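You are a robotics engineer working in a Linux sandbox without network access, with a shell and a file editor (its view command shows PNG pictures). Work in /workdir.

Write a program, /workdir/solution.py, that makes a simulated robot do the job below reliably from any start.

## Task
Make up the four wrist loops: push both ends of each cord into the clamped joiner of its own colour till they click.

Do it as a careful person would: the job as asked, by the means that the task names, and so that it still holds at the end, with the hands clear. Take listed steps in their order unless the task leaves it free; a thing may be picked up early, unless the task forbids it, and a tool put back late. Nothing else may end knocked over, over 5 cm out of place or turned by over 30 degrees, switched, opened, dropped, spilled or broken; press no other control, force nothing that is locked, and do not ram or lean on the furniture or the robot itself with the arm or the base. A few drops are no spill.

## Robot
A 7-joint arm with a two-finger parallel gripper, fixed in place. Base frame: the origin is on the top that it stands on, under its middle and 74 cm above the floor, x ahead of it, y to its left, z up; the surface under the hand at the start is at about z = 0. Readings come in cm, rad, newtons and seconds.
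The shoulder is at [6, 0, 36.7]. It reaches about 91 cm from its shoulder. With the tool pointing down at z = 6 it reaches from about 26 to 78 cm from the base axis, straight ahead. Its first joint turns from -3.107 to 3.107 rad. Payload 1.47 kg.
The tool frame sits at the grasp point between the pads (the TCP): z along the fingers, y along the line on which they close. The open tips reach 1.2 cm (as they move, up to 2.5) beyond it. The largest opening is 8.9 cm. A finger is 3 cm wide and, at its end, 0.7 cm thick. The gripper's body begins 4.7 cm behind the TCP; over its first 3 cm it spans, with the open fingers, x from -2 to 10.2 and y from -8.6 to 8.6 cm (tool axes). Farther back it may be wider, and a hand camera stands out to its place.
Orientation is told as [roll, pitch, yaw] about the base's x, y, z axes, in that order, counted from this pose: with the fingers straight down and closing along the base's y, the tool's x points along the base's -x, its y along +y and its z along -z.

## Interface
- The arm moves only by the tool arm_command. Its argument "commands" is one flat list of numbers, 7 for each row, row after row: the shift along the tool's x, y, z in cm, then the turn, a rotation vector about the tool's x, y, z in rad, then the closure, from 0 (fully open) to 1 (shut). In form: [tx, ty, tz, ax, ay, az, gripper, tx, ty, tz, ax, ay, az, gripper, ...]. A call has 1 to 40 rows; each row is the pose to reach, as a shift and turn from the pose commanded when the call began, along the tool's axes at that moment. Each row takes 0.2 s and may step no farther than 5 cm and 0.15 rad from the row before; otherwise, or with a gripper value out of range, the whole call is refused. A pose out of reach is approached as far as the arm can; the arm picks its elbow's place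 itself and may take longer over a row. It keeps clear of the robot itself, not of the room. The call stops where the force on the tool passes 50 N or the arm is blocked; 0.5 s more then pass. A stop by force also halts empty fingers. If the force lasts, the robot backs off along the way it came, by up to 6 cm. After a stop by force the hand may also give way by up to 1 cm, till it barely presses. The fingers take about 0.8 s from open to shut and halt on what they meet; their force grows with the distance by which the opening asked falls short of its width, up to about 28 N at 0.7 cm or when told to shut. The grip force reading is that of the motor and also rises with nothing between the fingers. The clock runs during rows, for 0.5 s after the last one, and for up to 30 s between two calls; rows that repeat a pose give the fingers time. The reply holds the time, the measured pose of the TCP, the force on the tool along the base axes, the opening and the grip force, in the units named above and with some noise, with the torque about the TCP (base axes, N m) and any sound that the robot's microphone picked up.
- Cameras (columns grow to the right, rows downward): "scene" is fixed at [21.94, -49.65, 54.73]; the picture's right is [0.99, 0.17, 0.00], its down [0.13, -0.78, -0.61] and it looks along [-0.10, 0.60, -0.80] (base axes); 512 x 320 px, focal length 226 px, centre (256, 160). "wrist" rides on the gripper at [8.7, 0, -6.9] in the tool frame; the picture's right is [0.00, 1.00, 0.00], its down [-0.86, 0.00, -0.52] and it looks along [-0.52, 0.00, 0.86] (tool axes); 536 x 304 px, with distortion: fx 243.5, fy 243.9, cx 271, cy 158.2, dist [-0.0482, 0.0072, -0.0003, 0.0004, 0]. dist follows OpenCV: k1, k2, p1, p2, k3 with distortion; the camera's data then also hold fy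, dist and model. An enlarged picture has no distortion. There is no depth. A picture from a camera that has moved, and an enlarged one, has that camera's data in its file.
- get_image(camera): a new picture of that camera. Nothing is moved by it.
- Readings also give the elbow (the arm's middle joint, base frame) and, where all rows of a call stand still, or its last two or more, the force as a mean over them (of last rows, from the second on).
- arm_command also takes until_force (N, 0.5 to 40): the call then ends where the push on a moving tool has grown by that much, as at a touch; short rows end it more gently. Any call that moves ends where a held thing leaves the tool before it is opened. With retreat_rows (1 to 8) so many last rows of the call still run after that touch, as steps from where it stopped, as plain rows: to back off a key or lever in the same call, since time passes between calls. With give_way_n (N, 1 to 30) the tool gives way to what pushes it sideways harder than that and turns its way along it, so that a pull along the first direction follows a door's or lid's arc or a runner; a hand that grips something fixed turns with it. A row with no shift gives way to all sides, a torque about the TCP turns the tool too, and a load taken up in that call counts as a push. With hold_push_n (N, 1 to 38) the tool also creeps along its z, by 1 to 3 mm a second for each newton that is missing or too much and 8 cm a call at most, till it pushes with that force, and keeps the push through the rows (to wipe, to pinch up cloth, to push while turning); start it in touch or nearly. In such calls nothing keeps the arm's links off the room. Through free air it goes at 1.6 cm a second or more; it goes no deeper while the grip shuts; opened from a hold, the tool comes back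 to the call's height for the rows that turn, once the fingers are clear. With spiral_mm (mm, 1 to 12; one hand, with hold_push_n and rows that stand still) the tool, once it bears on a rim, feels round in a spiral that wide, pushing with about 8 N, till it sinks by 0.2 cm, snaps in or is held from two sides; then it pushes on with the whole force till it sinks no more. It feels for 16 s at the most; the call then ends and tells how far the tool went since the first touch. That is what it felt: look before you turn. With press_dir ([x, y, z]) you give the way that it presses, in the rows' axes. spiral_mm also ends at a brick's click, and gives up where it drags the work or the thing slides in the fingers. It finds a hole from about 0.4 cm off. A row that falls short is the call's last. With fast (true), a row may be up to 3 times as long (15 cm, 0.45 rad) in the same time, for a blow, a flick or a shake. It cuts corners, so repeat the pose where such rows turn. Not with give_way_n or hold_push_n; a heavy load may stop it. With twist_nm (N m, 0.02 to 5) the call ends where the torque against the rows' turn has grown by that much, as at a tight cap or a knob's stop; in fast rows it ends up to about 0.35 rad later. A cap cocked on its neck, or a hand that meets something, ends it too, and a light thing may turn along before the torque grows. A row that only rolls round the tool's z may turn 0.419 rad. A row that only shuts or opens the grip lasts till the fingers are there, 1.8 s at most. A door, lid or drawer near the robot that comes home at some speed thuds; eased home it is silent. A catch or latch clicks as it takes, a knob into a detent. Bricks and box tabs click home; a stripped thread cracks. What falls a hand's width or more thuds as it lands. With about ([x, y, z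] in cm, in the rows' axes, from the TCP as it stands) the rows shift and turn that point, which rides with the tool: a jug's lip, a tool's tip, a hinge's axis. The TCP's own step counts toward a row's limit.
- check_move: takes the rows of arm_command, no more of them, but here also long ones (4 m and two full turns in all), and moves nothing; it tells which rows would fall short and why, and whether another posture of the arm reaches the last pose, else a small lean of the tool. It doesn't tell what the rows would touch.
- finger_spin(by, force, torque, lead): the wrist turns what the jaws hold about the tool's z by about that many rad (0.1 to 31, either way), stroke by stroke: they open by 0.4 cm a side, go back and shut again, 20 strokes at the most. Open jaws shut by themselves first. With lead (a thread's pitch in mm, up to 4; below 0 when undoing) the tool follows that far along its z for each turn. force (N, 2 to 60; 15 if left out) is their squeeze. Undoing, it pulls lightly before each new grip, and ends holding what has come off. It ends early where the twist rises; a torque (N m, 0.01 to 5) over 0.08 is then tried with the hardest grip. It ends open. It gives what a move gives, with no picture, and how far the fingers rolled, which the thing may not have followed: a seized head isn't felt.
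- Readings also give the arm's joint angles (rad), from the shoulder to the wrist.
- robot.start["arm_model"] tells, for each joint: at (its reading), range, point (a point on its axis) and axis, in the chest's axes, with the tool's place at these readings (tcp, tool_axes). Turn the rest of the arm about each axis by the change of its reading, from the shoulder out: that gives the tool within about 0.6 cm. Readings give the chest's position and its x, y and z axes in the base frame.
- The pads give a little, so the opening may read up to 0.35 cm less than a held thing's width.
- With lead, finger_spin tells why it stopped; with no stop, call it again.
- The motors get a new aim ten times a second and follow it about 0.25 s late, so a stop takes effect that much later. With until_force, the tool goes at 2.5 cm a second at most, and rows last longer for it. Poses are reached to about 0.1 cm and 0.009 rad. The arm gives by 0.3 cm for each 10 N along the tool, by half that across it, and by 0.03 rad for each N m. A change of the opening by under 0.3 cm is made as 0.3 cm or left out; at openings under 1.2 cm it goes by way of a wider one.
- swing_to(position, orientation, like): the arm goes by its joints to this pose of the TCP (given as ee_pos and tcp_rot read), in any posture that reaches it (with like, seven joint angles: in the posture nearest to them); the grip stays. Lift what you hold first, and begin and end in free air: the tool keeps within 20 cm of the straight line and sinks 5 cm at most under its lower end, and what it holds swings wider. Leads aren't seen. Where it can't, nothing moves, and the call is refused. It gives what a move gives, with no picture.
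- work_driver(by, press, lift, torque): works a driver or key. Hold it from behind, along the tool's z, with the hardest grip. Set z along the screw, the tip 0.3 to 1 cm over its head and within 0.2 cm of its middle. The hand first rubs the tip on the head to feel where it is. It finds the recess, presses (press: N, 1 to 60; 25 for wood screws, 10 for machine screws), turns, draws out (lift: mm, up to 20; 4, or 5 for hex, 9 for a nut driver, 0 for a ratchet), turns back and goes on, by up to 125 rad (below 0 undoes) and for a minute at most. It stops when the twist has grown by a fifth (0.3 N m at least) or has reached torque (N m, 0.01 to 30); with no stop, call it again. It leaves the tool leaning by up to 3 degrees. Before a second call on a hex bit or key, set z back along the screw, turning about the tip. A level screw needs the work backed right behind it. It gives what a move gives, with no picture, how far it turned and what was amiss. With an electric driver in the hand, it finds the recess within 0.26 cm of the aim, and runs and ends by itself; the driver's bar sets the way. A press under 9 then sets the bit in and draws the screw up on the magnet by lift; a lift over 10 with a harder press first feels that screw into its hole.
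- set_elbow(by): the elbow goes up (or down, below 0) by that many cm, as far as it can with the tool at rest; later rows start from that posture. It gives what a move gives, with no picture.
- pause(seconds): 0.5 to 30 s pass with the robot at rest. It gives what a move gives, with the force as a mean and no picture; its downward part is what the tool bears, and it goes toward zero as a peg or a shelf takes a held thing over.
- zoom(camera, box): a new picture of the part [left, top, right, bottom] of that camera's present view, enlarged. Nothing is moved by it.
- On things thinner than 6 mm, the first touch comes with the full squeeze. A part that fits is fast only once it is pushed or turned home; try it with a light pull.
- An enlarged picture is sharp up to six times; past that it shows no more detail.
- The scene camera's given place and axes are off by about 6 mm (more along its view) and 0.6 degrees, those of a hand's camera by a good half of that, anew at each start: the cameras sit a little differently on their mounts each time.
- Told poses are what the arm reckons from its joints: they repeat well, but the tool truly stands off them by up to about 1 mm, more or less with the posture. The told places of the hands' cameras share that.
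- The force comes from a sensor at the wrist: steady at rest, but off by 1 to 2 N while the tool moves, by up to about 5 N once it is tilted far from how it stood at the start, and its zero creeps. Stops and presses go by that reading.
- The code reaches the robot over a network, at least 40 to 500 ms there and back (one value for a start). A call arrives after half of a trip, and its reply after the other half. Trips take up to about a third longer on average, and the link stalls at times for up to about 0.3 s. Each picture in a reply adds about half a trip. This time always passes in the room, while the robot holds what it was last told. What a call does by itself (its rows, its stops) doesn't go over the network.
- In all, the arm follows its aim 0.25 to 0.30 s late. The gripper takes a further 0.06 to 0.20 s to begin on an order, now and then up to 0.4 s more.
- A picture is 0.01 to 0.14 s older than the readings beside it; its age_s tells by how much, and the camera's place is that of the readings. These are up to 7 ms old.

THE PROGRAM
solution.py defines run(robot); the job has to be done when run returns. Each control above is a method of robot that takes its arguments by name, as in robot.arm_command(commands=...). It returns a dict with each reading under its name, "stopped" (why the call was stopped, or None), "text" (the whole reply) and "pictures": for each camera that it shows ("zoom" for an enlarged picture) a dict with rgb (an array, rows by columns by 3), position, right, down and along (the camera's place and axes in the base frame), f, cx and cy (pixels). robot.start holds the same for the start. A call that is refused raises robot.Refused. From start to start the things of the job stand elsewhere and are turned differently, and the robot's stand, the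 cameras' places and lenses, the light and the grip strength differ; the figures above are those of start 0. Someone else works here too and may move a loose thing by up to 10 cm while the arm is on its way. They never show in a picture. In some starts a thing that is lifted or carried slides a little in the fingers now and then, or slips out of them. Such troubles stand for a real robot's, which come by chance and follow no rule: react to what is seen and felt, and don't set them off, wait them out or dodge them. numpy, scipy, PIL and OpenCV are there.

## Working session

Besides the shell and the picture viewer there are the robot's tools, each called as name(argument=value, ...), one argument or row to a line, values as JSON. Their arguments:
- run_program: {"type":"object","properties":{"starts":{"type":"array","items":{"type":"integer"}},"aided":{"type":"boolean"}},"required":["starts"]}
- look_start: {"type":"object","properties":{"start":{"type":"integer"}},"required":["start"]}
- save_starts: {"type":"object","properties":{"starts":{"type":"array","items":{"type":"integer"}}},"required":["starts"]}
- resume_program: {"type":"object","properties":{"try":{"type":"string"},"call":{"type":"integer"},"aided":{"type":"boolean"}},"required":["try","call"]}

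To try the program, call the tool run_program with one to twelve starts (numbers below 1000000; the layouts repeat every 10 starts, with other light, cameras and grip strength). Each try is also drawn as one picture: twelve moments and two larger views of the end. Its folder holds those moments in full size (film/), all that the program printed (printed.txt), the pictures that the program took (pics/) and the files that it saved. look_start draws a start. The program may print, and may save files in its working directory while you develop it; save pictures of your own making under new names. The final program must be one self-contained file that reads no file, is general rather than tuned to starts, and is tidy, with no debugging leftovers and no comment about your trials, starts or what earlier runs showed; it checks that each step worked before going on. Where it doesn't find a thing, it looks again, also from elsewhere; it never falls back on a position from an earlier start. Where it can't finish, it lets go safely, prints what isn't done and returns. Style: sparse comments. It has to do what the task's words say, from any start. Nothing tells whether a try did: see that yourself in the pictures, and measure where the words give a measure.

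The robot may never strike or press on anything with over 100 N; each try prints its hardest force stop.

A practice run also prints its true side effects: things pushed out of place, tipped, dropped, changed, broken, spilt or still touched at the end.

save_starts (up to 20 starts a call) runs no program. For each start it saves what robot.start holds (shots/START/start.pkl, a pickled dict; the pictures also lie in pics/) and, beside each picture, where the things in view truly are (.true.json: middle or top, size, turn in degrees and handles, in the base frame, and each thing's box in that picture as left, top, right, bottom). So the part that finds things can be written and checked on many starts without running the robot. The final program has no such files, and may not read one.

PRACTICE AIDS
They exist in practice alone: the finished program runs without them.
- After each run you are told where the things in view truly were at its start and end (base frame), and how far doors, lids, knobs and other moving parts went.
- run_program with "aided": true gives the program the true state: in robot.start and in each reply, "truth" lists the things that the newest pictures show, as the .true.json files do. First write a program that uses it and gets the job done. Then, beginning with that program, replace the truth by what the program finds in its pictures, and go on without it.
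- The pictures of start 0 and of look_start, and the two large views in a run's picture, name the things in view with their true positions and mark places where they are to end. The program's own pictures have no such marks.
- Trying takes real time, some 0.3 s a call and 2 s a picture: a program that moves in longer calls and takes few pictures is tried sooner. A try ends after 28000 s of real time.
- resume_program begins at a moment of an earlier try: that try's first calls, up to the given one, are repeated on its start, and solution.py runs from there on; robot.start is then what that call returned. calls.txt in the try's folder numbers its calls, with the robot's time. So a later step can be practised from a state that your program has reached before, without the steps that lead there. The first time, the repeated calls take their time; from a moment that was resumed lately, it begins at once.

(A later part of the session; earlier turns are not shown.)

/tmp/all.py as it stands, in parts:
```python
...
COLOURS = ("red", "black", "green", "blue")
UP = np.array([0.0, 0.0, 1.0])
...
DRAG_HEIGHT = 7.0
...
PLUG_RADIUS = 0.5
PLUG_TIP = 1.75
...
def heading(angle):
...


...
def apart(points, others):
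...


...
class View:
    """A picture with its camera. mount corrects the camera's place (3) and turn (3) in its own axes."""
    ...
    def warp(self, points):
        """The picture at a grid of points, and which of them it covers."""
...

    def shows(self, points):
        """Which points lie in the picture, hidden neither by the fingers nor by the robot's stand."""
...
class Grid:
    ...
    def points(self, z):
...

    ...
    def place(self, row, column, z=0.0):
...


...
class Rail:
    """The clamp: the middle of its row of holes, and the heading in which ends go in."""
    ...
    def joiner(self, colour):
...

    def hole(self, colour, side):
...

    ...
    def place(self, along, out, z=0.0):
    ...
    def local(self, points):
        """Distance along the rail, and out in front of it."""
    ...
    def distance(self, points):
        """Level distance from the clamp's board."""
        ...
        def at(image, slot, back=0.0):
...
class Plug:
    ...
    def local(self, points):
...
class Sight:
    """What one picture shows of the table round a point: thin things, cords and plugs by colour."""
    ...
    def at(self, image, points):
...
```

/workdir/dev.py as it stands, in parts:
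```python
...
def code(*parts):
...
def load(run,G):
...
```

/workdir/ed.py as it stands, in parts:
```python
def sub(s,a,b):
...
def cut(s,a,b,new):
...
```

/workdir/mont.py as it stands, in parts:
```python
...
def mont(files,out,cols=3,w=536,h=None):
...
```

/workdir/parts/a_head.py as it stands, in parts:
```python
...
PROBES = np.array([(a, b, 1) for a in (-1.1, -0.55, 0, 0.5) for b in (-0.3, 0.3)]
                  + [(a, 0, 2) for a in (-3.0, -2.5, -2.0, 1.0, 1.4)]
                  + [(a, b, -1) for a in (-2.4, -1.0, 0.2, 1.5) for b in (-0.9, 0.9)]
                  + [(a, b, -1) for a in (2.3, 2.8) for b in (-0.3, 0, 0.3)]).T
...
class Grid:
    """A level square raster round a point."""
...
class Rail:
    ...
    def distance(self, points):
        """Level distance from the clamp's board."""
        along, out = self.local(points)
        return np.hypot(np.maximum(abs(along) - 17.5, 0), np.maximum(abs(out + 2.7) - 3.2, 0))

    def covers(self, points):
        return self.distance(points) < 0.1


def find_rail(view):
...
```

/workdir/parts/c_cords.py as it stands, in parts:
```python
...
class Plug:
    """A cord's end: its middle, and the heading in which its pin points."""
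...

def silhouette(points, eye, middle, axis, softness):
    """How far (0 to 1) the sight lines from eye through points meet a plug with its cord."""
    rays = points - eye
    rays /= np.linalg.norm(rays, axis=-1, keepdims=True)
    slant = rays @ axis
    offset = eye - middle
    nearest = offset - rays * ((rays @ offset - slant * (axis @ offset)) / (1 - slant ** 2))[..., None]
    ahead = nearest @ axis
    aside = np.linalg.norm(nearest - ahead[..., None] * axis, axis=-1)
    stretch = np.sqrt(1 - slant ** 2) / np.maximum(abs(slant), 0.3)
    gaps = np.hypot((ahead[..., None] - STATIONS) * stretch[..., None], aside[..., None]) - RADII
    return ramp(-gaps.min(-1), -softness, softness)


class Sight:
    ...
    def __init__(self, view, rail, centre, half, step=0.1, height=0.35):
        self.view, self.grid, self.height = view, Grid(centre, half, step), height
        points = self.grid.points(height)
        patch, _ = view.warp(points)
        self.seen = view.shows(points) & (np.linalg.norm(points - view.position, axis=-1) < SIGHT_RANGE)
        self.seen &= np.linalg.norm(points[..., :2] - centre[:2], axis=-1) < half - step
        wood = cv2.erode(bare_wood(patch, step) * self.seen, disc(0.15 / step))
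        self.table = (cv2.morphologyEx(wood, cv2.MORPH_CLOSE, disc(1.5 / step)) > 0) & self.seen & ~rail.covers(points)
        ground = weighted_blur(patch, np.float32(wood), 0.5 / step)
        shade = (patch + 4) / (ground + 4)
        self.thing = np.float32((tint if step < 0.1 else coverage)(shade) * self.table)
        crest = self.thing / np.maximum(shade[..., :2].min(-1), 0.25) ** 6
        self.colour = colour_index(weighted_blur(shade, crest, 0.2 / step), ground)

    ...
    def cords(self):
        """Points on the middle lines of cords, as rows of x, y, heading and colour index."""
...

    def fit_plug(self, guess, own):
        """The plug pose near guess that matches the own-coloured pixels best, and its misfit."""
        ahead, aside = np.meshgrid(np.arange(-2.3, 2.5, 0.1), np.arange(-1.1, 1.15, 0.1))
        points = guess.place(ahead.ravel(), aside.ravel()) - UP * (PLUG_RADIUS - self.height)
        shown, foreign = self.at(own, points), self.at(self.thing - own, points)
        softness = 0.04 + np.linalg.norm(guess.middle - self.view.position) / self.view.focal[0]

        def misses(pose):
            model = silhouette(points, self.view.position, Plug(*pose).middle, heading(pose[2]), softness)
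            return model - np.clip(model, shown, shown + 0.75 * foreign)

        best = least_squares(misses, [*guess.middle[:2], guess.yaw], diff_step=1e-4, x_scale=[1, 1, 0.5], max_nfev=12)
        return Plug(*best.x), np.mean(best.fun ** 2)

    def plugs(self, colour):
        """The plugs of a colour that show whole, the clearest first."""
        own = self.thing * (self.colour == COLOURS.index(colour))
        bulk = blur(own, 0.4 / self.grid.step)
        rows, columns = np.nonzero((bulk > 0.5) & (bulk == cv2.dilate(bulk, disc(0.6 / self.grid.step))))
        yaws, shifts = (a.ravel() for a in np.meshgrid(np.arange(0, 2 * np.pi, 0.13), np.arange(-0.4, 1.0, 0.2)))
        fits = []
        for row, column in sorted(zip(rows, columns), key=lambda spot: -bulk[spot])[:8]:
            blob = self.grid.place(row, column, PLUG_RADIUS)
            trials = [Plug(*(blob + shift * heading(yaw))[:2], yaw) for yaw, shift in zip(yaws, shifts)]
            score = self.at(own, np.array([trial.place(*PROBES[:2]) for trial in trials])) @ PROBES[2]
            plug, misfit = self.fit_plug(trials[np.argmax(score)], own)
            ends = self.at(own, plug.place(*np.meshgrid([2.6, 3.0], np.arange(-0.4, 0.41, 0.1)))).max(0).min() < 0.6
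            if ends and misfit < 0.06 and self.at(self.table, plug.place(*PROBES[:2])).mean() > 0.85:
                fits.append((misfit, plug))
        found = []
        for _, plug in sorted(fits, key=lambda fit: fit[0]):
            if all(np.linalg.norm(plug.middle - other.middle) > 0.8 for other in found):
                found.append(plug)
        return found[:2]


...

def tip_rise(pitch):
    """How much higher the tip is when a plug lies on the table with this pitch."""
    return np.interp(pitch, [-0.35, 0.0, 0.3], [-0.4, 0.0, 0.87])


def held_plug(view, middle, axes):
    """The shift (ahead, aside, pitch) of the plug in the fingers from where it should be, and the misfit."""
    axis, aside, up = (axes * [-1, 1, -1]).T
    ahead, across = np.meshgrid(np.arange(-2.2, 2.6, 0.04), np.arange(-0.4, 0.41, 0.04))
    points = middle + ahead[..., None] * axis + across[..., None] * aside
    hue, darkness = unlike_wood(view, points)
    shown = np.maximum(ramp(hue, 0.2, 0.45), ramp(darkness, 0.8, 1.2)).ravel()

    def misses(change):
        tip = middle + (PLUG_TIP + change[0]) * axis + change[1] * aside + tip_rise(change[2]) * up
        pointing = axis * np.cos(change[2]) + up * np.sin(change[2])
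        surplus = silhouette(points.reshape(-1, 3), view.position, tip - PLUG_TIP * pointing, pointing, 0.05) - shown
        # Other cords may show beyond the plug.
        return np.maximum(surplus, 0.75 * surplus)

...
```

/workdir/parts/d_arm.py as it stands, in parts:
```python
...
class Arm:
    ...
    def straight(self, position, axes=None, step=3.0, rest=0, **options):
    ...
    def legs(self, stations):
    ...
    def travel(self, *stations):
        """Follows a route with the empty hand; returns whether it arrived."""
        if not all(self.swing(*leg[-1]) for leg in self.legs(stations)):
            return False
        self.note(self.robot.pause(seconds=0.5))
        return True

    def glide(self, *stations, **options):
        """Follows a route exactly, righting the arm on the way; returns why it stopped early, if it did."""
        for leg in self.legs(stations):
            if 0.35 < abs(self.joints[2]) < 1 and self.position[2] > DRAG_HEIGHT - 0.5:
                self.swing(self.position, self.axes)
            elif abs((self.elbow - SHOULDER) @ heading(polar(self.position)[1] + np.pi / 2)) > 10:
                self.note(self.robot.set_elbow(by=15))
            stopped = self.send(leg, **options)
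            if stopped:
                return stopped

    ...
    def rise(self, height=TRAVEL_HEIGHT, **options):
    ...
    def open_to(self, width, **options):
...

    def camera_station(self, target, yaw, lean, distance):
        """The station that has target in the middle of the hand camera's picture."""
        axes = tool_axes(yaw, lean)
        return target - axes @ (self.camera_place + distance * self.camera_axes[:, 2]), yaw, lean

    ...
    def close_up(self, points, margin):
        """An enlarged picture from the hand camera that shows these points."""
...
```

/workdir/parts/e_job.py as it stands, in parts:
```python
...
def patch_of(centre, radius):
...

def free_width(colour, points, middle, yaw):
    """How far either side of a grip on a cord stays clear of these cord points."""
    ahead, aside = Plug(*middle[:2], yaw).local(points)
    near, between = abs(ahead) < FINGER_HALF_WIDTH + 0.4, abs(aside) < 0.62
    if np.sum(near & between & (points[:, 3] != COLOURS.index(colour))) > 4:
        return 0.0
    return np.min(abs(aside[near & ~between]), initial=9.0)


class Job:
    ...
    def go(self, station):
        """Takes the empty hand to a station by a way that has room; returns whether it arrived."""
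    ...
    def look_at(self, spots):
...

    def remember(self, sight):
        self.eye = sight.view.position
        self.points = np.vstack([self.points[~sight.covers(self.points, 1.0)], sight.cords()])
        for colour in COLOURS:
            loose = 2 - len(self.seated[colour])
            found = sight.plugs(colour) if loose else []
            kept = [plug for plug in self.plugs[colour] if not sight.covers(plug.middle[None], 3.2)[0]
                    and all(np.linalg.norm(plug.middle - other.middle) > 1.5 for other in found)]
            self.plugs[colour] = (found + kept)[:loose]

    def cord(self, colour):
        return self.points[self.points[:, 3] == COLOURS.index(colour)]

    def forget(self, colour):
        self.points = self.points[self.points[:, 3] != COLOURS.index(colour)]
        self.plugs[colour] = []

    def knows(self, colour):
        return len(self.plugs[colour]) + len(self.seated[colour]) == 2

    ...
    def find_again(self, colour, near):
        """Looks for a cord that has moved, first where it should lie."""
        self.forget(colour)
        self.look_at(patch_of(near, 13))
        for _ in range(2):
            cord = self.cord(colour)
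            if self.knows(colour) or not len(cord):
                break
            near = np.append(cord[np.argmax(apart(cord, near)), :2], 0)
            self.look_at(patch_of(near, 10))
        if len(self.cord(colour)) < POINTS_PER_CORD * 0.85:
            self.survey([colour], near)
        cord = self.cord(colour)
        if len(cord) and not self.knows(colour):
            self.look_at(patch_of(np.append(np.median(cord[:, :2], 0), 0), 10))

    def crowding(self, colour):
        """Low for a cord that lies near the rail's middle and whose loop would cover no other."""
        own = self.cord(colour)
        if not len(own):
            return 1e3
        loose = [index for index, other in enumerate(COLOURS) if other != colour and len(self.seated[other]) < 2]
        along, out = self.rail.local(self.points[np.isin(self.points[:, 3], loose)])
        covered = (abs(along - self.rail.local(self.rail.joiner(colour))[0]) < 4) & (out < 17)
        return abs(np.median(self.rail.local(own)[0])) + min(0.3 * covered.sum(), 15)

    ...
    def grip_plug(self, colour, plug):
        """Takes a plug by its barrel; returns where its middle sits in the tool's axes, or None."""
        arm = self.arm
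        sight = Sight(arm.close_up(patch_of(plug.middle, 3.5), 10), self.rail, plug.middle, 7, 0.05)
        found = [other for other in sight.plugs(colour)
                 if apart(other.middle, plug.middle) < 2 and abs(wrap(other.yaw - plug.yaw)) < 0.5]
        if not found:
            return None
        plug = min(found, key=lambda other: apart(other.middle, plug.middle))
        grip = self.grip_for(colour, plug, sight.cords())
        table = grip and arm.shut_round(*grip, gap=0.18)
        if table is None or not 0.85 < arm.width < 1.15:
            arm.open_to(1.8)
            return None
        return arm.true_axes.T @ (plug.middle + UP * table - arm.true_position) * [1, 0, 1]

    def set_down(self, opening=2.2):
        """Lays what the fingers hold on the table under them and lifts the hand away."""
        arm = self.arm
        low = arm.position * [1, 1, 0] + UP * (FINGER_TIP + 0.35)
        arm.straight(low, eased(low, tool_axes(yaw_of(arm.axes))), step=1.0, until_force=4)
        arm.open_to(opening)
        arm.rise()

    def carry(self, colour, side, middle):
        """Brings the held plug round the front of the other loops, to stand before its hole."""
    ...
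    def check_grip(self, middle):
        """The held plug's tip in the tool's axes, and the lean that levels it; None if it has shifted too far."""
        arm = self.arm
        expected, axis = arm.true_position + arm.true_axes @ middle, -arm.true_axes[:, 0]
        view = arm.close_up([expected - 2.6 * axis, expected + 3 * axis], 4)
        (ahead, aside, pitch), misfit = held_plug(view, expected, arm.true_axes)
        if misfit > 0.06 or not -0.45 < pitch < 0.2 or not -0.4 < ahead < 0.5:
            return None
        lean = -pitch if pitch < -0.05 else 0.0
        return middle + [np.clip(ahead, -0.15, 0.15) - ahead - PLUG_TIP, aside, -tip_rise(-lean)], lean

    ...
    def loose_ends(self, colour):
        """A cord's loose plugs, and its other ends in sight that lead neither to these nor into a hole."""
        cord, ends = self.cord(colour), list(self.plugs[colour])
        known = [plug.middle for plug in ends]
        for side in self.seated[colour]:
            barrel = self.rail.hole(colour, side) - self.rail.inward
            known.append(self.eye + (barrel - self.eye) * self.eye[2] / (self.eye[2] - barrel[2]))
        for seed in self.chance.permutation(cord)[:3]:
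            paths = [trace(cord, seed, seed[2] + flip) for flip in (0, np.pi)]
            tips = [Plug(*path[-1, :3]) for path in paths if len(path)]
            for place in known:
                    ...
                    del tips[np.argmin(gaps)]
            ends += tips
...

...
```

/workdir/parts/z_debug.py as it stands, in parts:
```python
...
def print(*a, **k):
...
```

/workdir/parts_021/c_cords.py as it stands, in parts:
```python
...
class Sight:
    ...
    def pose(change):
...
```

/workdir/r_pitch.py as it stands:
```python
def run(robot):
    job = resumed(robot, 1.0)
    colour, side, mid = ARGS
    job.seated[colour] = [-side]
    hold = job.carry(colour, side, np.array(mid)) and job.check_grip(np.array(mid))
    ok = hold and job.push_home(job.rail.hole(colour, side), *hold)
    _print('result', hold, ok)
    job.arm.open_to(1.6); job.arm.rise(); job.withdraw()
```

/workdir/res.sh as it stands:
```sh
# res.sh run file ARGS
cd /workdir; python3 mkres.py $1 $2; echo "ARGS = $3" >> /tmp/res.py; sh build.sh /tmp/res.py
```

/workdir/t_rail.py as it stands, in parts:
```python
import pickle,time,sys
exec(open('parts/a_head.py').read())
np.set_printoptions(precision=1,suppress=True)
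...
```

View /workdir/pics/m.png

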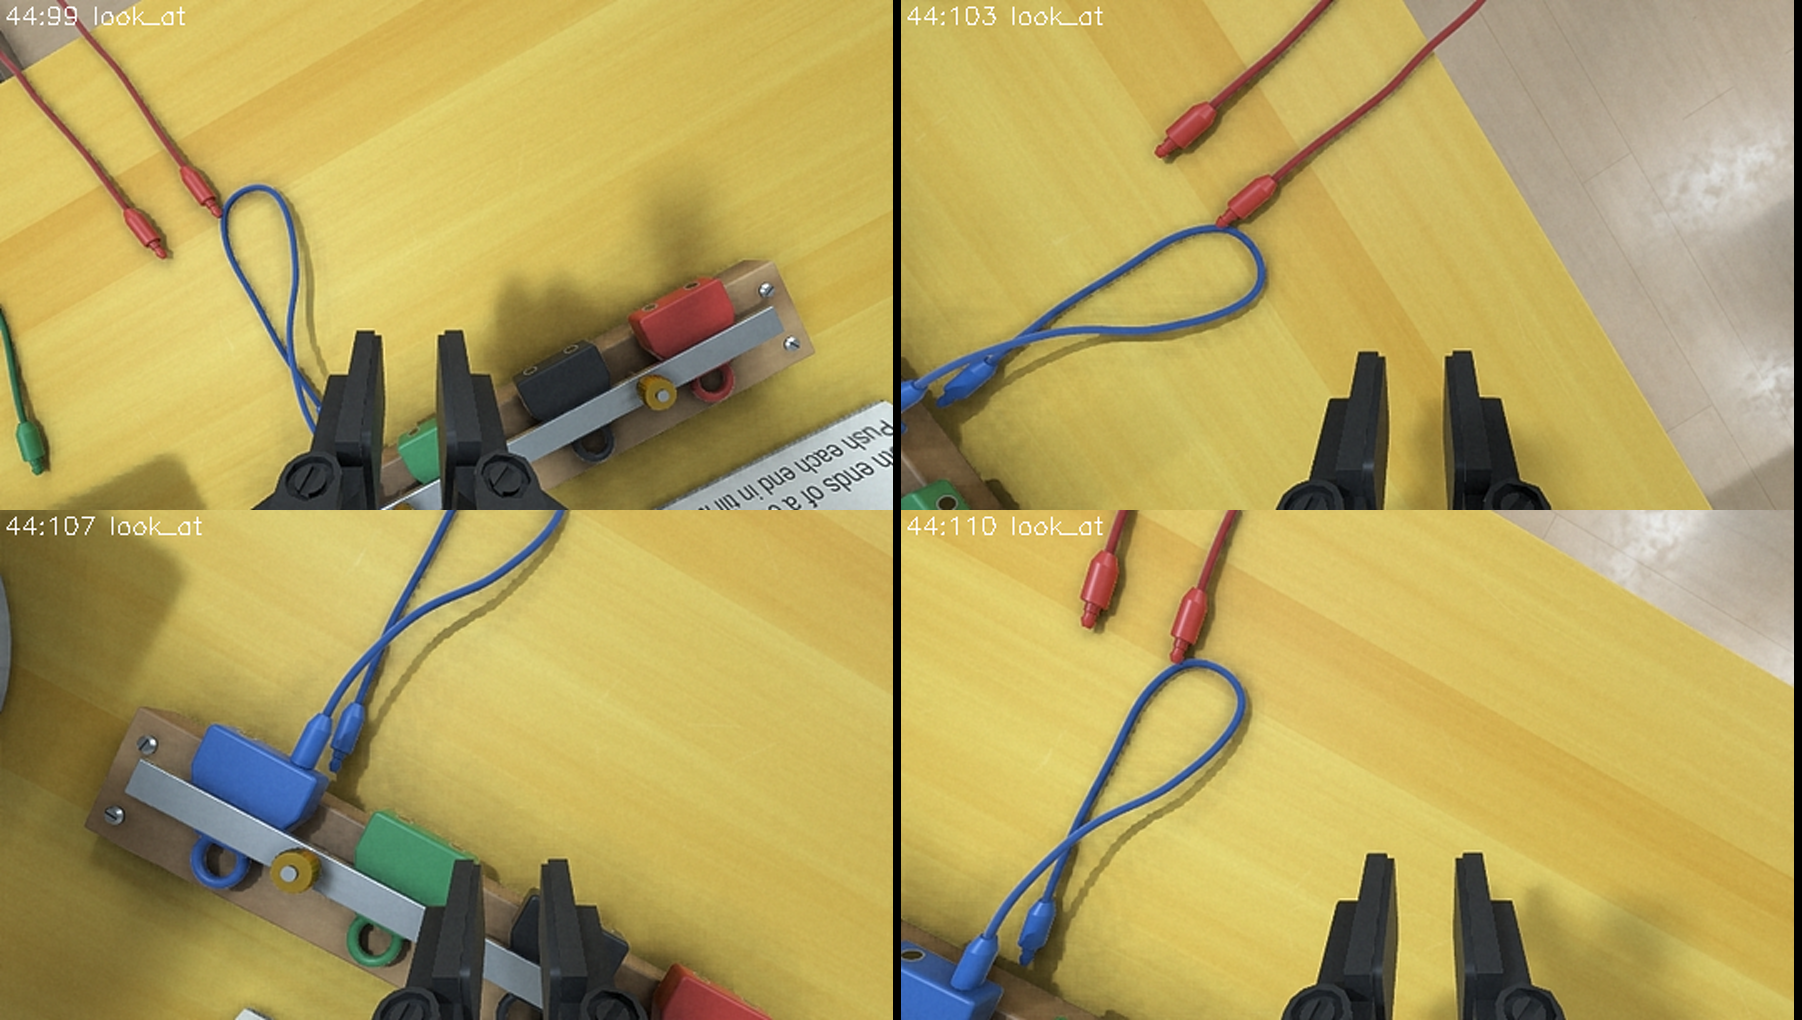

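```bash
cd /workdir && cat > unk.py <<'EOF'
# states in which a loose plug was not known: where was it truly?
from dev import *
import multiprocessing as mp
G=code(); globals().update(G)
def one(f):
    run=f.split('/')[1]; D=load(run,G); out=[]
    for st in D.get('states',[]):
        n,col,pts,plugs,seated,setb=st
        if len(plugs[col])+len(seated[col])>=2: continue
        tr=[]
        for k in sorted((k for k in D['views'] if k<=n),reverse=True)[:3]:
            tr=[t for t in (D['views'][k].truth or []) if t['name']==col+' cord end' and t['centre'][2]<2.6]
            if tr: break
        out.append(f"{run} {n} {col} {seated[col]} sb{setb[col]} "+' '.join('(al %.1f out %.1f z %.1f tilt %s)'%(D['rail'].local(np.array(t['centre']))[0]-D['rail'].local(D['rail'].joiner(col))[0],D['rail'].local(np.array(t['centre']))[1],t['centre'][2],t['tilt']) for t in tr))
    return out
F=[f for f in sorted(glob.glob('runs/0[2-9]*/dbg.pkl')) if f[5:8] in sys.argv[1:]]
with mp.Pool(4) as P:
    for o in P.map(one,F):
        for l in o: print(l)
EOF
nproc; python3 unk.py 021 022 023 026
```

```text
2
021_start44 121 blue [-1] sb0 (al -2.1 out 1.5 z 0.5 tilt 90)
021_start48 54 red [] sb0 (al 33.5 out -5.4 z 0.5 tilt 90) (al 37.2 out -3.1 z 0.5 tilt 90)
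021_start49 140 blue [] sb0 (al -23.8 out 17.8 z 0.5 tilt 90) (al -22.5 out 17.9 z 0.5 tilt 90)
022_start43 281 blue [-1] sb0 (al 1.4 out 1.6 z 2.3 tilt 82)
022_start43 321 blue [-1] sb1 (al 1.4 out 1.6 z 2.3 tilt 82)
022_start43 363 blue [-1] sb2 (al 1.4 out 1.6 z 2.3 tilt 82)
022_start43 399 blue [-1] sb3 (al 1.4 out 1.6 z 2.3 tilt 82)
022_start43 532 black [] sb2 (al 0.9 out 1.7 z 0.5 tilt 90)
022_start43 770 blue [-1] sb4 (al 1.4 out 1.6 z 2.3 tilt 82)
022_start43 804 blue [-1] sb5 (al 1.4 out 1.6 z 2.3 tilt 82)
022_start43 839 blue [-1] sb6 (al 1.4 out 1.6 z 2.3 tilt 82)
022_start43 874 blue [-1] sb7 (al 1.4 out 1.6 z 2.3 tilt 82)
022_start43 913 blue [-1] sb8 (al 1.4 out 1.6 z 2.3 tilt 82)
022_start46 501 green [-1] sb0 (al 1.5 out 1.5 z 0.5 tilt 90)
022_start46 541 green [-1] sb1 (al 1.5 out 1.5 z 0.5 tilt 90)
023_start40 285 blue [1] sb2 (al -1.8 out 1.2 z 0.5 tilt 90)
023_start40 545 black [-1] sb0 (al 0.6 out 0.7 z 0.5 tilt 90)
023_start41 502 black [1] sb0 (al -1.8 out 0.9 z 0.5 tilt 90)
023_start41 537 black [1] sb1 (al -1.9 out 0.6 z 0.5 tilt 90)
023_start41 573 black [1] sb2 (al -1.9 out 0.5 z 0.5 tilt 90)
023_start41 603 black [1] sb3 (al -2.0 out 0.5 z 0.5 tilt 90)
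023_start41 629 black [1] sb4 (al -2.0 out 0.5 z 0.5 tilt 90)
023_start41 651 black [1] sb5 (al -2.0 out 0.5 z 0.5 tilt 90)
023_start42 493 green [-1] sb0 (al 1.8 out 0.8 z 0.5 tilt 90)
023_start42 578 green [-1] sb2 
023_start42 672 green [-1] sb4 
023_start43 473 black [1] sb0 (al -1.7 out 1.5 z 0.5 tilt 90)
023_start44 94 blue [] sb1 (al -1.6 out 1.4 z 2.5 tilt 106) (al -3.1 out 1.8 z 0.5 tilt 90)
023_start44 280 blue [] sb2 (al -1.5 out 2.9 z 0.5 tilt 90) (al -1.4 out 5.7 z 0.5 tilt 90)
023_start44 318 blue [] sb3 (al -8.4 out 3.1 z 0.5 tilt 90) (al -7.7 out 5.6 z 0.5 tilt 90)
023_start44 479 black [] sb0 (al -32.3 out -4.3 z 0.5 tilt 90) (al -28.2 out -2.7 z 0.5 tilt 90)
023_start45 457 green [-1] sb0 (al 1.5 out 1.6 z 0.5 tilt 90)
023_start45 502 green [-1] sb2 (al 0.9 out 2.3 z 0.7 tilt 74)
023_start45 536 green [-1] sb3 (al -3.4 out 0.4 z 0.5 tilt 89)
023_start45 565 green [-1] sb4 (al -3.3 out 0.4 z 0.5 tilt 89)
023_start45 594 green [-1] sb5 (al -3.2 out 0.4 z 0.5 tilt 89)
023_start45 624 green [-1] sb6 (al -3.2 out 0.3 z 0.5 tilt 89)
023_start45 663 green [-1] sb7 (al -1.9 out 0.3 z 0.5 tilt 88)
023_start47 92 red [] sb1 (al -0.1 out 1.6 z 0.5 tilt 90) (al 14.9 out 14.3 z 0.5 tilt 90)
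023_start47 140 red [1] sb0 (al -0.3 out 1.1 z 0.5 tilt 90)
023_start47 497 black [] sb2 (al -21.8 out -0.5 z 0.5 tilt 90) (al -1.7 out 7.1 z 0.5 tilt 90)
023_start47 536 black [1] sb0 (al -11.0 out 2.2 z 0.5 tilt 90) (al 1.1 out 2.0 z 0.5 tilt 89)
023_start47 790 red [1] sb5 (al -1.5 out 24.4 z 0.6 tilt 85)
023_start48 519 black [1] sb0 (al -1.4 out 2.1 z 0.5 tilt 90)
023_start49 106 red [] sb1 (al -1.2 out 1.5 z 0.5 tilt 90) (al 13.1 out 9.7 z 0.5 tilt 90)
023_start49 155 red [1] sb0 (al -1.3 out 1.0 z 0.5 tilt 90)
023_start49 561 green [1] sb0 (al -0.2 out 0.6 z 0.5 tilt 90)
026_start40 282 blue [1] sb2 (al -1.8 out 1.4 z 0.5 tilt 90)
026_start40 319 blue [1] sb3 (al -9.9 out 7.6 z 0.5 tilt 90)
026_start40 597 black [1] sb0 (al -1.8 out 1.2 z 0.5 tilt 90)
026_start41 504 black [1] sb0 (al -1.9 out 1.0 z 0.5 tilt 90)
026_start42 503 green [-1] sb0 (al 1.6 out 1.4 z 0.5 tilt 90)
026_start43 204 blue [] sb3 (al -4.6 out 12.1 z 0.6 tilt 86) (al -6.6 out 12.2 z 0.5 tilt 91)
026_start43 636 green [-1] sb0 (al 2.3 out 0.6 z 0.5 tilt 90)
026_start44 110 blue [-1] sb0 (al -1.5 out 1.6 z 0.5 tilt 90)
026_start44 596 green [-1] sb0 (al 1.9 out 1.4 z 0.5 tilt 90)
026_start44 1034 green [] sb0 (al -2.8 out 13.6 z 0.5 tilt 90) (al -1.9 out 14.6 z 0.6 tilt 94)
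026_start44 1067 green [] sb1 (al 5.3 out 24.2 z 0.5 tilt 90) (al 2.5 out 14.2 z 0.6 tilt 95)
026_start44 1147 green [1] sb0 (al 2.6 out 1.4 z 0.6 tilt 95)
026_start44 1211 green [1] sb1 (al 2.2 out 1.1 z 0.6 tilt 95)
026_start44 1248 green [1] sb2 (al 1.2 out 1.2 z 0.5 tilt 90)
026_start44 1305 green [1] sb3 (al 1.2 out 1.0 z 0.5 tilt 90)
026_start44 1344 green [1] sb4 (al 0.6 out 1.0 z 0.5 tilt 90)
026_start44 1375 green [1] sb5 (al -0.1 out 1.0 z 0.5 tilt 90)
026_start45 459 red [-1] sb0 (al 13.3 out 20.4 z 0.5 tilt 90)
026_start45 543 green [1] sb0 (al -0.6 out 1.0 z 0.5 tilt 90)
026_start46 528 black [-1] sb0 (al -0.1 out 3.2 z 1.6 tilt 73)
026_start46 622 black [-1] sb3 
026_start47 96 red [] sb1 (al 1.2 out 1.6 z 0.5 tilt 90) (al 15.0 out 14.3 z 0.5 tilt 90)
026_start47 144 red [1] sb0 (al 0.6 out 1.2 z 0.5 tilt 90)
026_start47 394 black [] sb1 (al -18.9 out 8.6 z 0.6 tilt 80) (al -2.3 out 0.5 z 0.5 tilt 90)
026_start47 560 black [1] sb2 
026_start47 601 black [1] sb3 
026_start47 757 black [1] sb5 
026_start47 789 black [1] sb6 
026_start47 826 black [1] sb7 
026_start47 1093 black [1] sb8 
026_start47 1108 black [1] sb9 
026_start47 1123 black [1] sb10 
026_start47 1173 black [1] sb11 
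026_start47 1192 black [1] sb12 
026_start47 1205 black [1] sb13 
026_start47 1219 black [1] sb14 
026_start47 1234 black [1] sb15 
026_start48 55 red [] sb0 (al 33.5 out -5.3 z 0.5 tilt 90) (al 37.2 out -3.0 z 0.5 tilt 90)
026_start48 351 black [] sb1 (al -21.3 out 14.2 z 0.5 tilt 90) (al -4.8 out 12.6 z 0.5 tilt 90)
026_start48 529 black [1] sb0 (al -1.8 out 0.9 z 0.5 tilt 90)
026_start49 143 blue [] sb0 (al -23.8 out 18.0 z 0.5 tilt 90) (al -22.4 out 18.0 z 0.5 tilt 90)
026_start49 496 black [1] sb0 (al -1.7 out 1.3 z 0.5 tilt 90)
026_start49 585 black [1] sb3 (al 2.1 out 6.2 z 0.5 tilt 90)
026_start49 620 black [1] sb4 (al 1.0 out 9.2 z 0.6 tilt 78)
```

```bash
cd /workdir && cp -r parts parts_026 && cat ed.py && cat > foot.py <<'EOF'
# collects the sights in which a loose plug truly lay at the rail's foot, and others with seated plugs
from dev import *
G=code(); globals().update(G)
out=[]
for f in sorted(glob.glob('runs/02[136]*/dbg.pkl')):
    run=f.split('/')[1]; D=load(run,G); rail=D['rail']
    for n,v in D['views'].items():
        if not hasattr(v,'args') or len(v.args)>2: continue
        E=[(t['name'].split()[0],np.array(t['centre'])) for t in (v.truth or []) if t['name'].endswith('cord end')]
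        foot=[(c,p) for c,p in E if p[2]<0.8 and rail.distance(p)<2 and v.shows(p[None])[0] and apart(p,v.args[0])<26]
        if foot or n%5==0:
            v.truth=None
            out.append(dict(run=run,n=n,E=E,foot=foot,rail=[*rail.middle[:2],rail.yaw,rail.middle[2]],view={k:(cv2.imencode('.png',np.uint8(x))[1] if k in('rgb','hidden') else x) for k,x in v.__dict__.items()}))
pickle.dump(out,open('/tmp/foot.pkl','wb')); print(len(out),sum(bool(o['foot']) for o in out))
EOF
python3 foot.py; cat > foot2.py <<'EOF'
from dev import *
import multiprocessing as mp
G=code(); globals().update(G)
H=pickle.load(open('/tmp/foot.pkl','rb'))
def view(h):
    v=View.__new__(View); v.__dict__.update(h['view']); v.rgb=np.float32(cv2.imdecode(v.rgb,1)); v.hidden=cv2.imdecode(v.hidden,0); return v
def one(i):
    h=H[i]; v=view(h); rail=Rail(*h['rail']); S=Sight(v,rail,*v.args); R=[]; ims=[]
    P={c:S.plugs(c) for c in COLOURS}
    for c,p in h['foot']:
        ok=any(apart(q.middle,p)<0.8 for q in P[c]); al,out=rail.local(p); ea,eo=rail.local(v.position)
        R.append(('foot',h['run'],h['n'],c,ok,out,(eo-out)/v.position[2],(ea-al)/v.position[2]))
        a,o=np.meshgrid(np.arange(-5,5,.05),np.arange(-3,7,.05)); pts=rail.place(al,0,.35)+a[...,None]*rail.along-o[...,None]*rail.inward
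        im=np.uint8(v.warp(pts)[0]*(0.5+0.5*S.at(S.table,pts))[...,None])[...,::-1].copy(); cv2.putText(im,f"{h['run'][1:3]}_{h['run'][-2:]}:{h['n']} {ok}",(2,195),0,.5,(255,255,255),1); ims.append((R[-1],im))
    for c in COLOURS:
        for q in P[c]:
            if rail.distance(q.middle)<5 and not any(apart(q.middle,p)<1 and p[2]<1.5 for cc,p in h['E'] if cc==c):
                e=v.position; d=min([apart(e+(p-e)*(e[2]-.5)/(e[2]-p[2]),q.middle) for cc,p in h['E'] if cc==c and p[2]>1.5],default=9)
                R.append(('false',h['run'],h['n'],c,round(d,2),np.round(rail.local(q.middle),1).tolist()))
    return R,ims
with mp.Pool(2) as Pl: A=Pl.map(one,range(len(H)))
R=[r for a in A for r in a[0]]; F=[r for r in R if r[0]=='foot']
for lo,hi in ((-9,-.2),(-.2,.2),(.2,.5),(.5,9)):
    s=[r[4] for r in F if lo<=r[6]<hi]; print('slope',lo,hi,sum(s),len(s))
print('false',len(R)-len(F),[r[1:] for r in R if r[0]=='false'][:12])
I=sorted([x for a in A for x in a[1] if not x[0][4]],key=lambda x:-x[0][6])
mont([x[1] for x in I[:36]],'pics/m.png',9,200)
EOF
time python3 foot2.py
```

```text
def sub(s,a,b):
    assert s.count(a)==1,(s.count(a),a); return s.replace(a,b)
def cut(s,a,b,new):
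    i=s.index(a); j=s.index(b,i) if b else len(s); return s[:i]+new+s[j:]
412 234
slope -9 -0.2 0 0
slope -0.2 0.2 0 44
slope 0.2 0.5 1 65
slope 0.5 9 0 128
false 2 [('023_start47', 81, 'blue', 9, [-21.1, -0.7]), ('026_start47', 717, 'green', np.float64(7.42), [1.9, 4.7])]
real	1m35.088s
user	2m51.188s
sys	0m8.717s
```

View /workdir/pics/m.png

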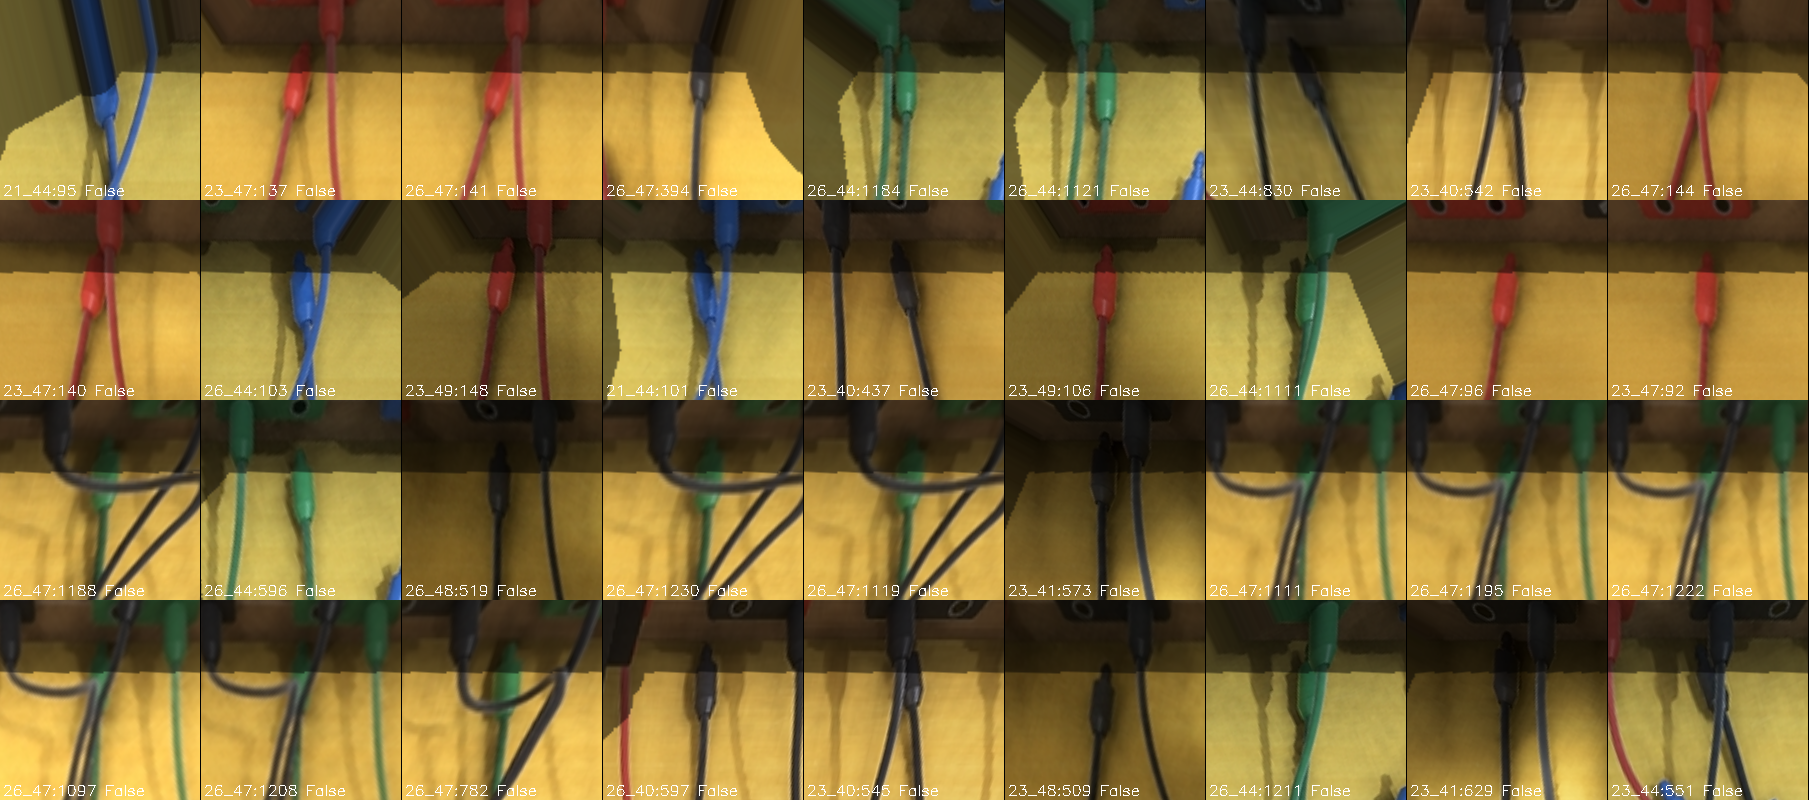

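```bash
cd /workdir && python3 - <<'EOF'
from ed import *
s=open('parts/a_head.py').read()
s=sub(s,'''        """Level distance from the clamp's board."""''','''        """Level distance from the clamp."""''')
s=sub(s,'''    def covers(self, points):
        return self.distance(points) < 0.1
''','''    def covers(self, points):
        """Which points lie under the clamp's board, which the joiners overhang."""
        return (self.distance(points) < 0.1) & (self.local(points)[1] < -0.9)
''')
open('parts/a_head.py','w').write(s)
s=open('parts/c_cords.py').read()
s=sub(s,"self.view, self.grid, self.height = view, Grid(centre, half, step), height","self.view, self.rail, self.grid, self.height = view, rail, Grid(centre, half, step), height")
s=sub(s,'''            if ends and misfit < 0.06 and self.at(self.table, plug.place(*PROBES[:2])).mean() > 0.85:
''','''            probes = plug.place(*PROBES[:2])
            shown = np.maximum(self.at(self.table, probes), self.rail.distance(probes) == 0)
            if ends and misfit < 0.06 and shown.mean() > 0.85:
''')
open('parts/c_cords.py','w').write(s)
EOF
python3 foot2.py
```

```text
slope -9 -0.2 0 0
slope -0.2 0.2 22 44
slope 0.2 0.5 36 65
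slope 0.5 9 84 128
false 51 [('021_start41', 275, 'black', np.float64(10.92), [-11.8, 1.2]), ('021_start45', 405, 'black', np.float64(0.48), [-2.8, 0.3]), ('021_start46', 200, 'blue', np.float64(0.82), [12.3, 0.2]), ('021_start46', 200, 'blue', np.float64(1.04), [9.4, 0.3]), ('023_start40', 538, 'green', np.float64(0.83), [2.4, 0.2]), ('023_start41', 623, 'black', np.float64(0.63), [-3.9, 0.5]), ('023_start42', 485, 'black', np.float64(0.48), [-4.3, 0.6]), ('023_start42', 575, 'green', np.float64(0.17), [4.5, 1.2]), ('023_start42', 805, 'red', np.float64(0.6), [-13.5, 0.7]), ('023_start43', 360, 'black', np.float64(0.64), [-1.2, 0.5]), ('023_start43', 463, 'black', np.float64(0.62), [-1.2, 0.4]), ('023_start44', 94, 'blue', np.float64(0.72), [11.1, 0.3])]
```

View /workdir/pics/m.png

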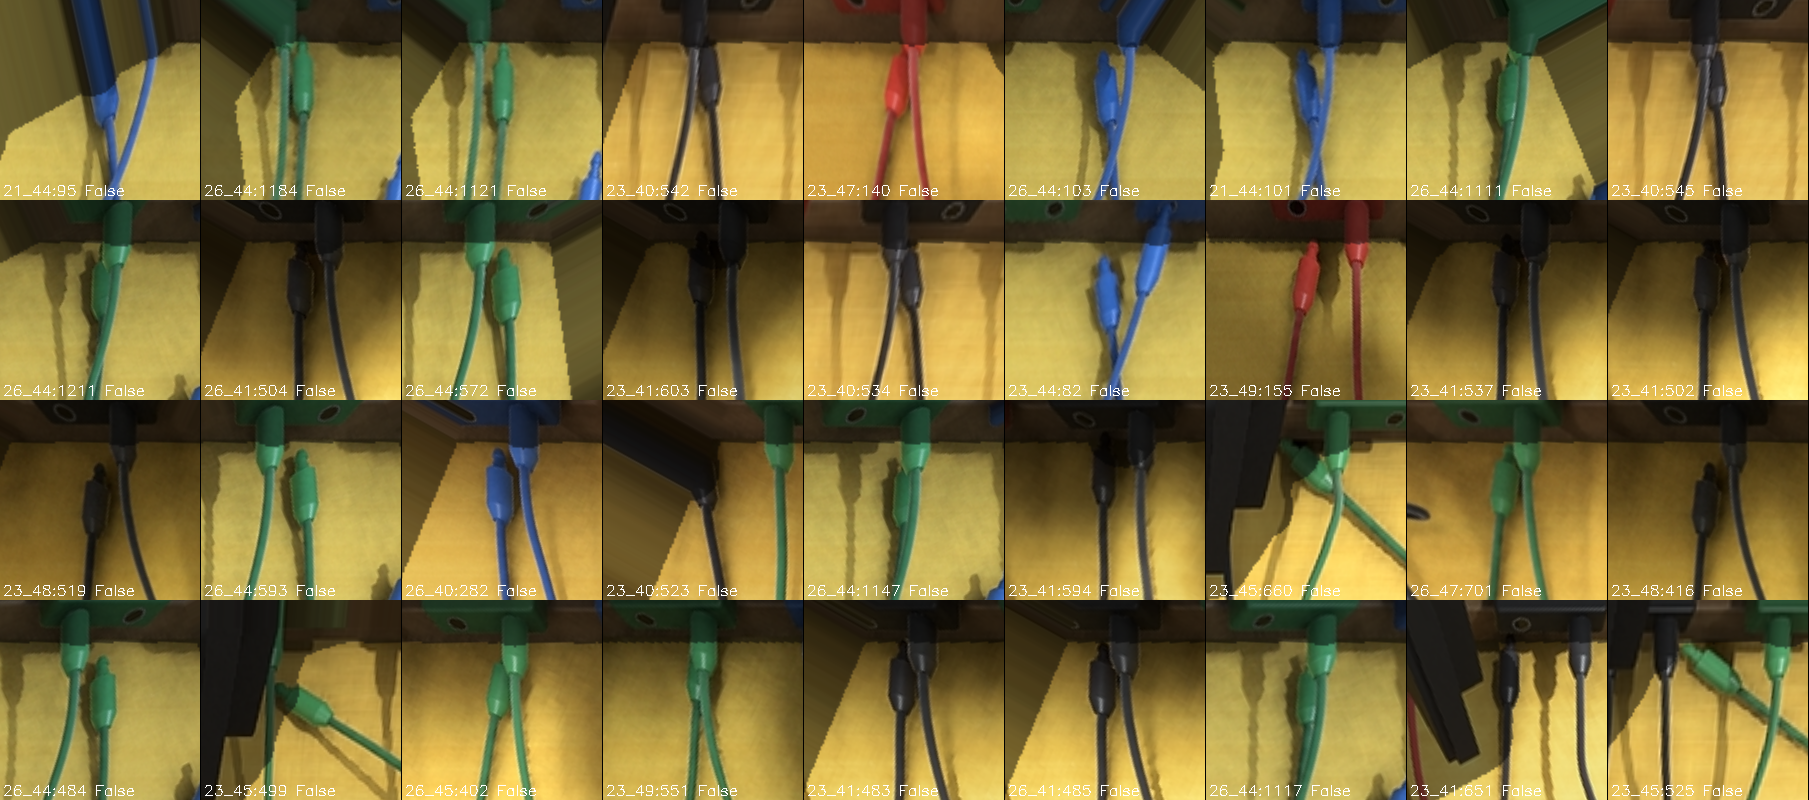

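```bash
cd /workdir && python3 - <<'EOF'
from ed import *
s=open('parts/c_cords.py').read()
s=sub(s,'''def silhouette(points, eye, middle, axis, softness):
    """How far (0 to 1) the sight lines from eye through points meet a plug with its cord."""
    rays = points - eye
    rays /= np.linalg.norm(rays, axis=-1, keepdims=True)
    slant = rays @ axis
    offset = eye - middle
''','''def tip_rise(pitch):
    """How much higher the tip is when a plug lies on the table with this pitch."""
    return np.interp(pitch, [-0.35, 0.0, 0.5], [-0.4, 0.0, 1.43])


def silhouette(points, eye, middle, forward, up, pitch, softness):
    """How far (0 to 1) the sight lines from eye through points meet a plug, pitched as if on the table."""
    axis = forward * np.cos(pitch) + up * np.sin(pitch)
    rays = points - eye
    rays /= np.linalg.norm(rays, axis=-1, keepdims=True)
    slant = rays @ axis
    offset = eye - middle - PLUG_TIP * (forward - axis) - tip_rise(pitch) * up
''')
s=sub(s,'''def tip_rise(pitch):
    """How much higher the tip is when a plug lies on the table with this pitch."""
    return np.interp(pitch, [-0.35, 0.0, 0.3], [-0.4, 0.0, 0.87])


''','')
s=sub(s,'''        tip = middle + (PLUG_TIP + change[0]) * axis + change[1] * aside + tip_rise(change[2]) * up
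        pointing = axis * np.cos(change[2]) + up * np.sin(change[2])
        surplus = silhouette(points.reshape(-1, 3), view.position, tip - PLUG_TIP * pointing, pointing, 0.05) - shown
''','''        shifted = middle + change[0] * axis + change[1] * aside
        surplus = silhouette(points.reshape(-1, 3), view.position, shifted, axis, up, change[2], 0.05) - shown
''')
s=sub(s,"def fit_plug(self, guess, own):","def fit_plug(self, guess, own, pitch):")
s=sub(s,"Plug(*pose).middle, heading(pose[2]), softness)","Plug(*pose).middle, heading(pose[2]), UP, pitch, softness)")
s=sub(s,"def plugs(self, colour):","def plugs(self, colour, pitch=0.0):")
s=sub(s,"self.fit_plug(trials[np.argmax(score)], own)","self.fit_plug(trials[np.argmax(score)], own, pitch)")
open('parts/c_cords.py','w').write(s)

s=open('parts/d_arm.py').read()
s=sub(s,'''        if not all(self.swing(*leg[-1]) for leg in self.legs(stations)):
            return False
''','''        for leg in self.legs(stations):
            arrived = self.swing(*leg[-1])
            if np.linalg.norm(self.force) > 6:
                self.shed()
            if not arrived:
                return False
''')
s=sub(s,'''    def camera_station(''','''    def shed(self):
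        """Spreads the fingers for a moment, so that no cord stays wedged between them."""
        self.open_to(5.0)
        self.straight(self.position, rest=2)
        self.open_to(1.6)

    def camera_station(''')
open('parts/d_arm.py','w').write(s)

s=open('parts/e_job.py').read()
s=sub(s,'''def free_width(''','''def on_table(point, eye):
    """Where a raised point seems to lie, seen from eye."""
    return eye + (point - eye) * (eye[2] - PLUG_RADIUS) / (eye[2] - point[2])


def free_width(''')
s=cut(s,"    def remember(self, sight):","    def cord(self, colour):",'''    def remember(self, sight):
        self.eye = sight.view.position
        self.points = np.vstack([self.points[~sight.covers(self.points, 1.0)], sight.cords()])
        self.remember_plugs(sight)

    def remember_plugs(self, sight):
        seated = [on_table(barrel, sight.view.position) for colour in COLOURS for barrel in self.barrels(colour)]
        for colour in COLOURS:
            loose = 2 - len(self.seated[colour])
            found = [plug for plug in (sight.plugs(colour) if loose else [])
                     if all(apart(plug.middle, barrel) > 1.6 for barrel in seated)]
            kept = [plug for plug in self.plugs[colour] if not sight.covers(plug.middle[None], 3.2)[0]
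                    and all(apart(plug.middle, other.middle) > 1.5 for other in found)]
            self.plugs[colour] = (found + kept)[:loose]

    def barrels(self, colour):
        return [self.rail.hole(colour, side) - self.rail.inward for side in self.seated[colour]]

''')
s=sub(s,'''            self.look_at(patch_of(np.append(np.median(cord[:, :2], 0), 0), 10))
''','''            self.look_at(patch_of(np.append(np.median(cord[:, :2], 0), 0), 10))
            self.look_under(colour)

    def look_under(self, colour):
        """Looks under a joiner from either side, as the seated end may hide the loose one."""
        arm, rail = self.arm, self.rail
        foot = rail.place(rail.local(rail.joiner(colour))[0], 1.0)
        for swing in (0.7, -0.7):
            if not self.knows(colour) and self.go(arm.camera_station(foot, rail.yaw + swing, 0.3, 22)):
                self.remember_plugs(Sight(arm.close_up(patch_of(foot, 7), 10), rail, foot, 8))
''')
s=sub(s,"found = [other for other in sight.plugs(colour)\n","found = [other for other in sight.plugs(colour) or sight.plugs(colour, pitch=-0.4)\n")
s=sub(s,'''        arm.open_to(opening)
        arm.rise()
''','''        arm.open_to(opening)
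        arm.rise(DRAG_HEIGHT)
        arm.shed()
''')
s=sub(s,"not -0.45 < pitch < 0.2 or","not -0.5 < pitch < 0.42 or")
s=sub(s,"lean = -pitch if pitch < -0.05 else 0.0","lean = 0.0 if -0.05 < pitch < 0.18 else -pitch")
s=sub(s,'''        known = [plug.middle for plug in ends]
        for side in self.seated[colour]:
            barrel = self.rail.hole(colour, side) - self.rail.inward
            known.append(self.eye + (barrel - self.eye) * self.eye[2] / (self.eye[2] - barrel[2]))
''','''        known = [plug.middle for plug in ends] + [on_table(barrel, self.eye) for barrel in self.barrels(colour)]
''')
open('parts/e_job.py','w').write(s)
EOF
sed -i "s/if r\[0\]=='false'\]\[:12\]/if r[0]=='false' and r[4]>1.2][:12]/; s/round(d,2)/round(float(d),2)/" foot2.py; python3 foot2.py; python3 hp5.py | cut -c1-200 | awk 'NR==1 || /026_start44/'
cat > t_tmp.py <<'EOF'
from dev import *
G=code(); globals().update(G)
for run,ns in (('026_start49',(700,711,741)),('026_start47',(710,))):
    D=load(run,G)
    for n in ns:
        v=D['views'][n]; S=Sight(v,D['rail'],*v.args)
        print(n,[(p.middle,np.degrees(p.yaw),p.info) for p in S.plugs('black',-0.4)],[(t['centre'],t['tilt']) for t in v.truth if t['name']=='black cord end'])
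EOF
python3 t_tmp.py
```

```text
slope -9 -0.2 0 0
slope -0.2 0.2 22 44
slope 0.2 0.5 36 65
slope 0.5 9 84 128
false 51 [('021_start41', 275, 'black', 10.92, [-11.8, 1.2]), ('023_start47', 81, 'blue', 9.0, [-21.1, -0.7]), ('026_start47', 717, 'green', 7.42, [1.9, 4.7]), ('026_start47', 826, 'black', 5.31, [1.3, 2.3]), ('026_start47', 846, 'green', 3.92, [1.5, 2.0]), ('026_start47', 1101, 'black', 1.84, [1.5, 0.8]), ('026_start47', 1184, 'black', 1.88, [2.3, 1.7]), ('026_start47', 1184, 'green', 3.68, [1.7, 2.0]), ('026_start47', 1195, 'black', 5.63, [1.8, 1.5]), ('026_start47', 1208, 'black', 5.58, [1.8, 1.4])]
err [-0.06 -0.02 -0.    0.02  0.04  0.07  0.13] misfit [0.01 0.02 0.03 0.07] tip [[-0.22, -0.14, 0.01, 0.16, 0.22], [-0.13, -0.11, 0.03, 0.16, 0.18], [-1.07, -1.01, -0.02, 0.08, 0.16]]
   026_start44 669 - [-0.52  0.03  0.42  0.01  0.37 -0.11  0.06 -1.02] 0.009
   026_start44 689 - [-0.46  0.05  0.4   0.01  0.35 -0.1   0.15 -0.99] 0.011
   026_start44 734 - [-0.54  0.04  0.4   0.01  0.35 -0.05  0.06 -1.01] 0.01
   026_start44 754 - [-0.51  0.04  0.42  0.01  0.37 -0.08  0.14 -1.06] 0.01
   026_start44 804 - [-0.35  0.07  0.39  0.01  0.37  0.02  0.14 -1.06] 0.013
   026_start44 827 - [-0.59  0.05  0.42  0.01  0.35 -0.08  0.13 -1.01] 0.01
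   026_start44 879 - [-0.56  0.03  0.41  0.01  0.37 -0.04  0.08 -1.02] 0.008
   026_start44 902 - [-0.59  0.02  0.4   0.01  0.37 -0.04  0.09 -1.02] 0.009
   026_start44 951 - [-0.54  0.07  0.42  0.01  0.35 -0.08  0.08 -1.01] 0.013
   026_start44 974 - [-0.45  0.03  0.41  0.01  0.37 -0.01  0.04 -1.07] 0.008
700 [(array([ 43.08, -14.89,   0.5 ]), np.float64(346.81575350925954), (np.float64(14.760083676315844), np.float64(0.03467367684131261)))] [([43.1, -15.0, 0.9], 66), ([41.3, 4.3, 3.0], 88)]
711 [(array([ 43.08, -14.9 ,   0.5 ]), np.float64(346.77765243988847), (np.float64(14.389735221862793), np.float64(0.03634481584328329)))] [([43.1, -15.0, 0.9], 66), ([41.3, 4.3, 3.0], 88)]
741 [] [([43.0, -13.7, 0.9], 64), ([41.3, 4.3, 3.0], 88)]
710 [] [([38.0, -3.2, 4.0], 90), ([40.4, -2.9, 2.9], 90)]
```

```bash
cd /workdir && sed -i 's/not -0.5 < pitch < 0.42 or not -0.4 < ahead < 0.5/abs(pitch) > 0.48 or abs(ahead) > 0.6/' parts/e_job.py && grep -n "abs(pitch)" parts/e_job.py && sed -i 's/job.arm.open_to(1.6); job.arm.rise(); /job.let_go(); /' r_pitch.py && sh res.sh 026_start44 r_pitch.py "('blue', -1, [-1.11, 0, 2.21])"
```

```text
289:        if misfit > 0.06 or abs(pitch) > 0.48 or abs(ahead) > 0.6:
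```

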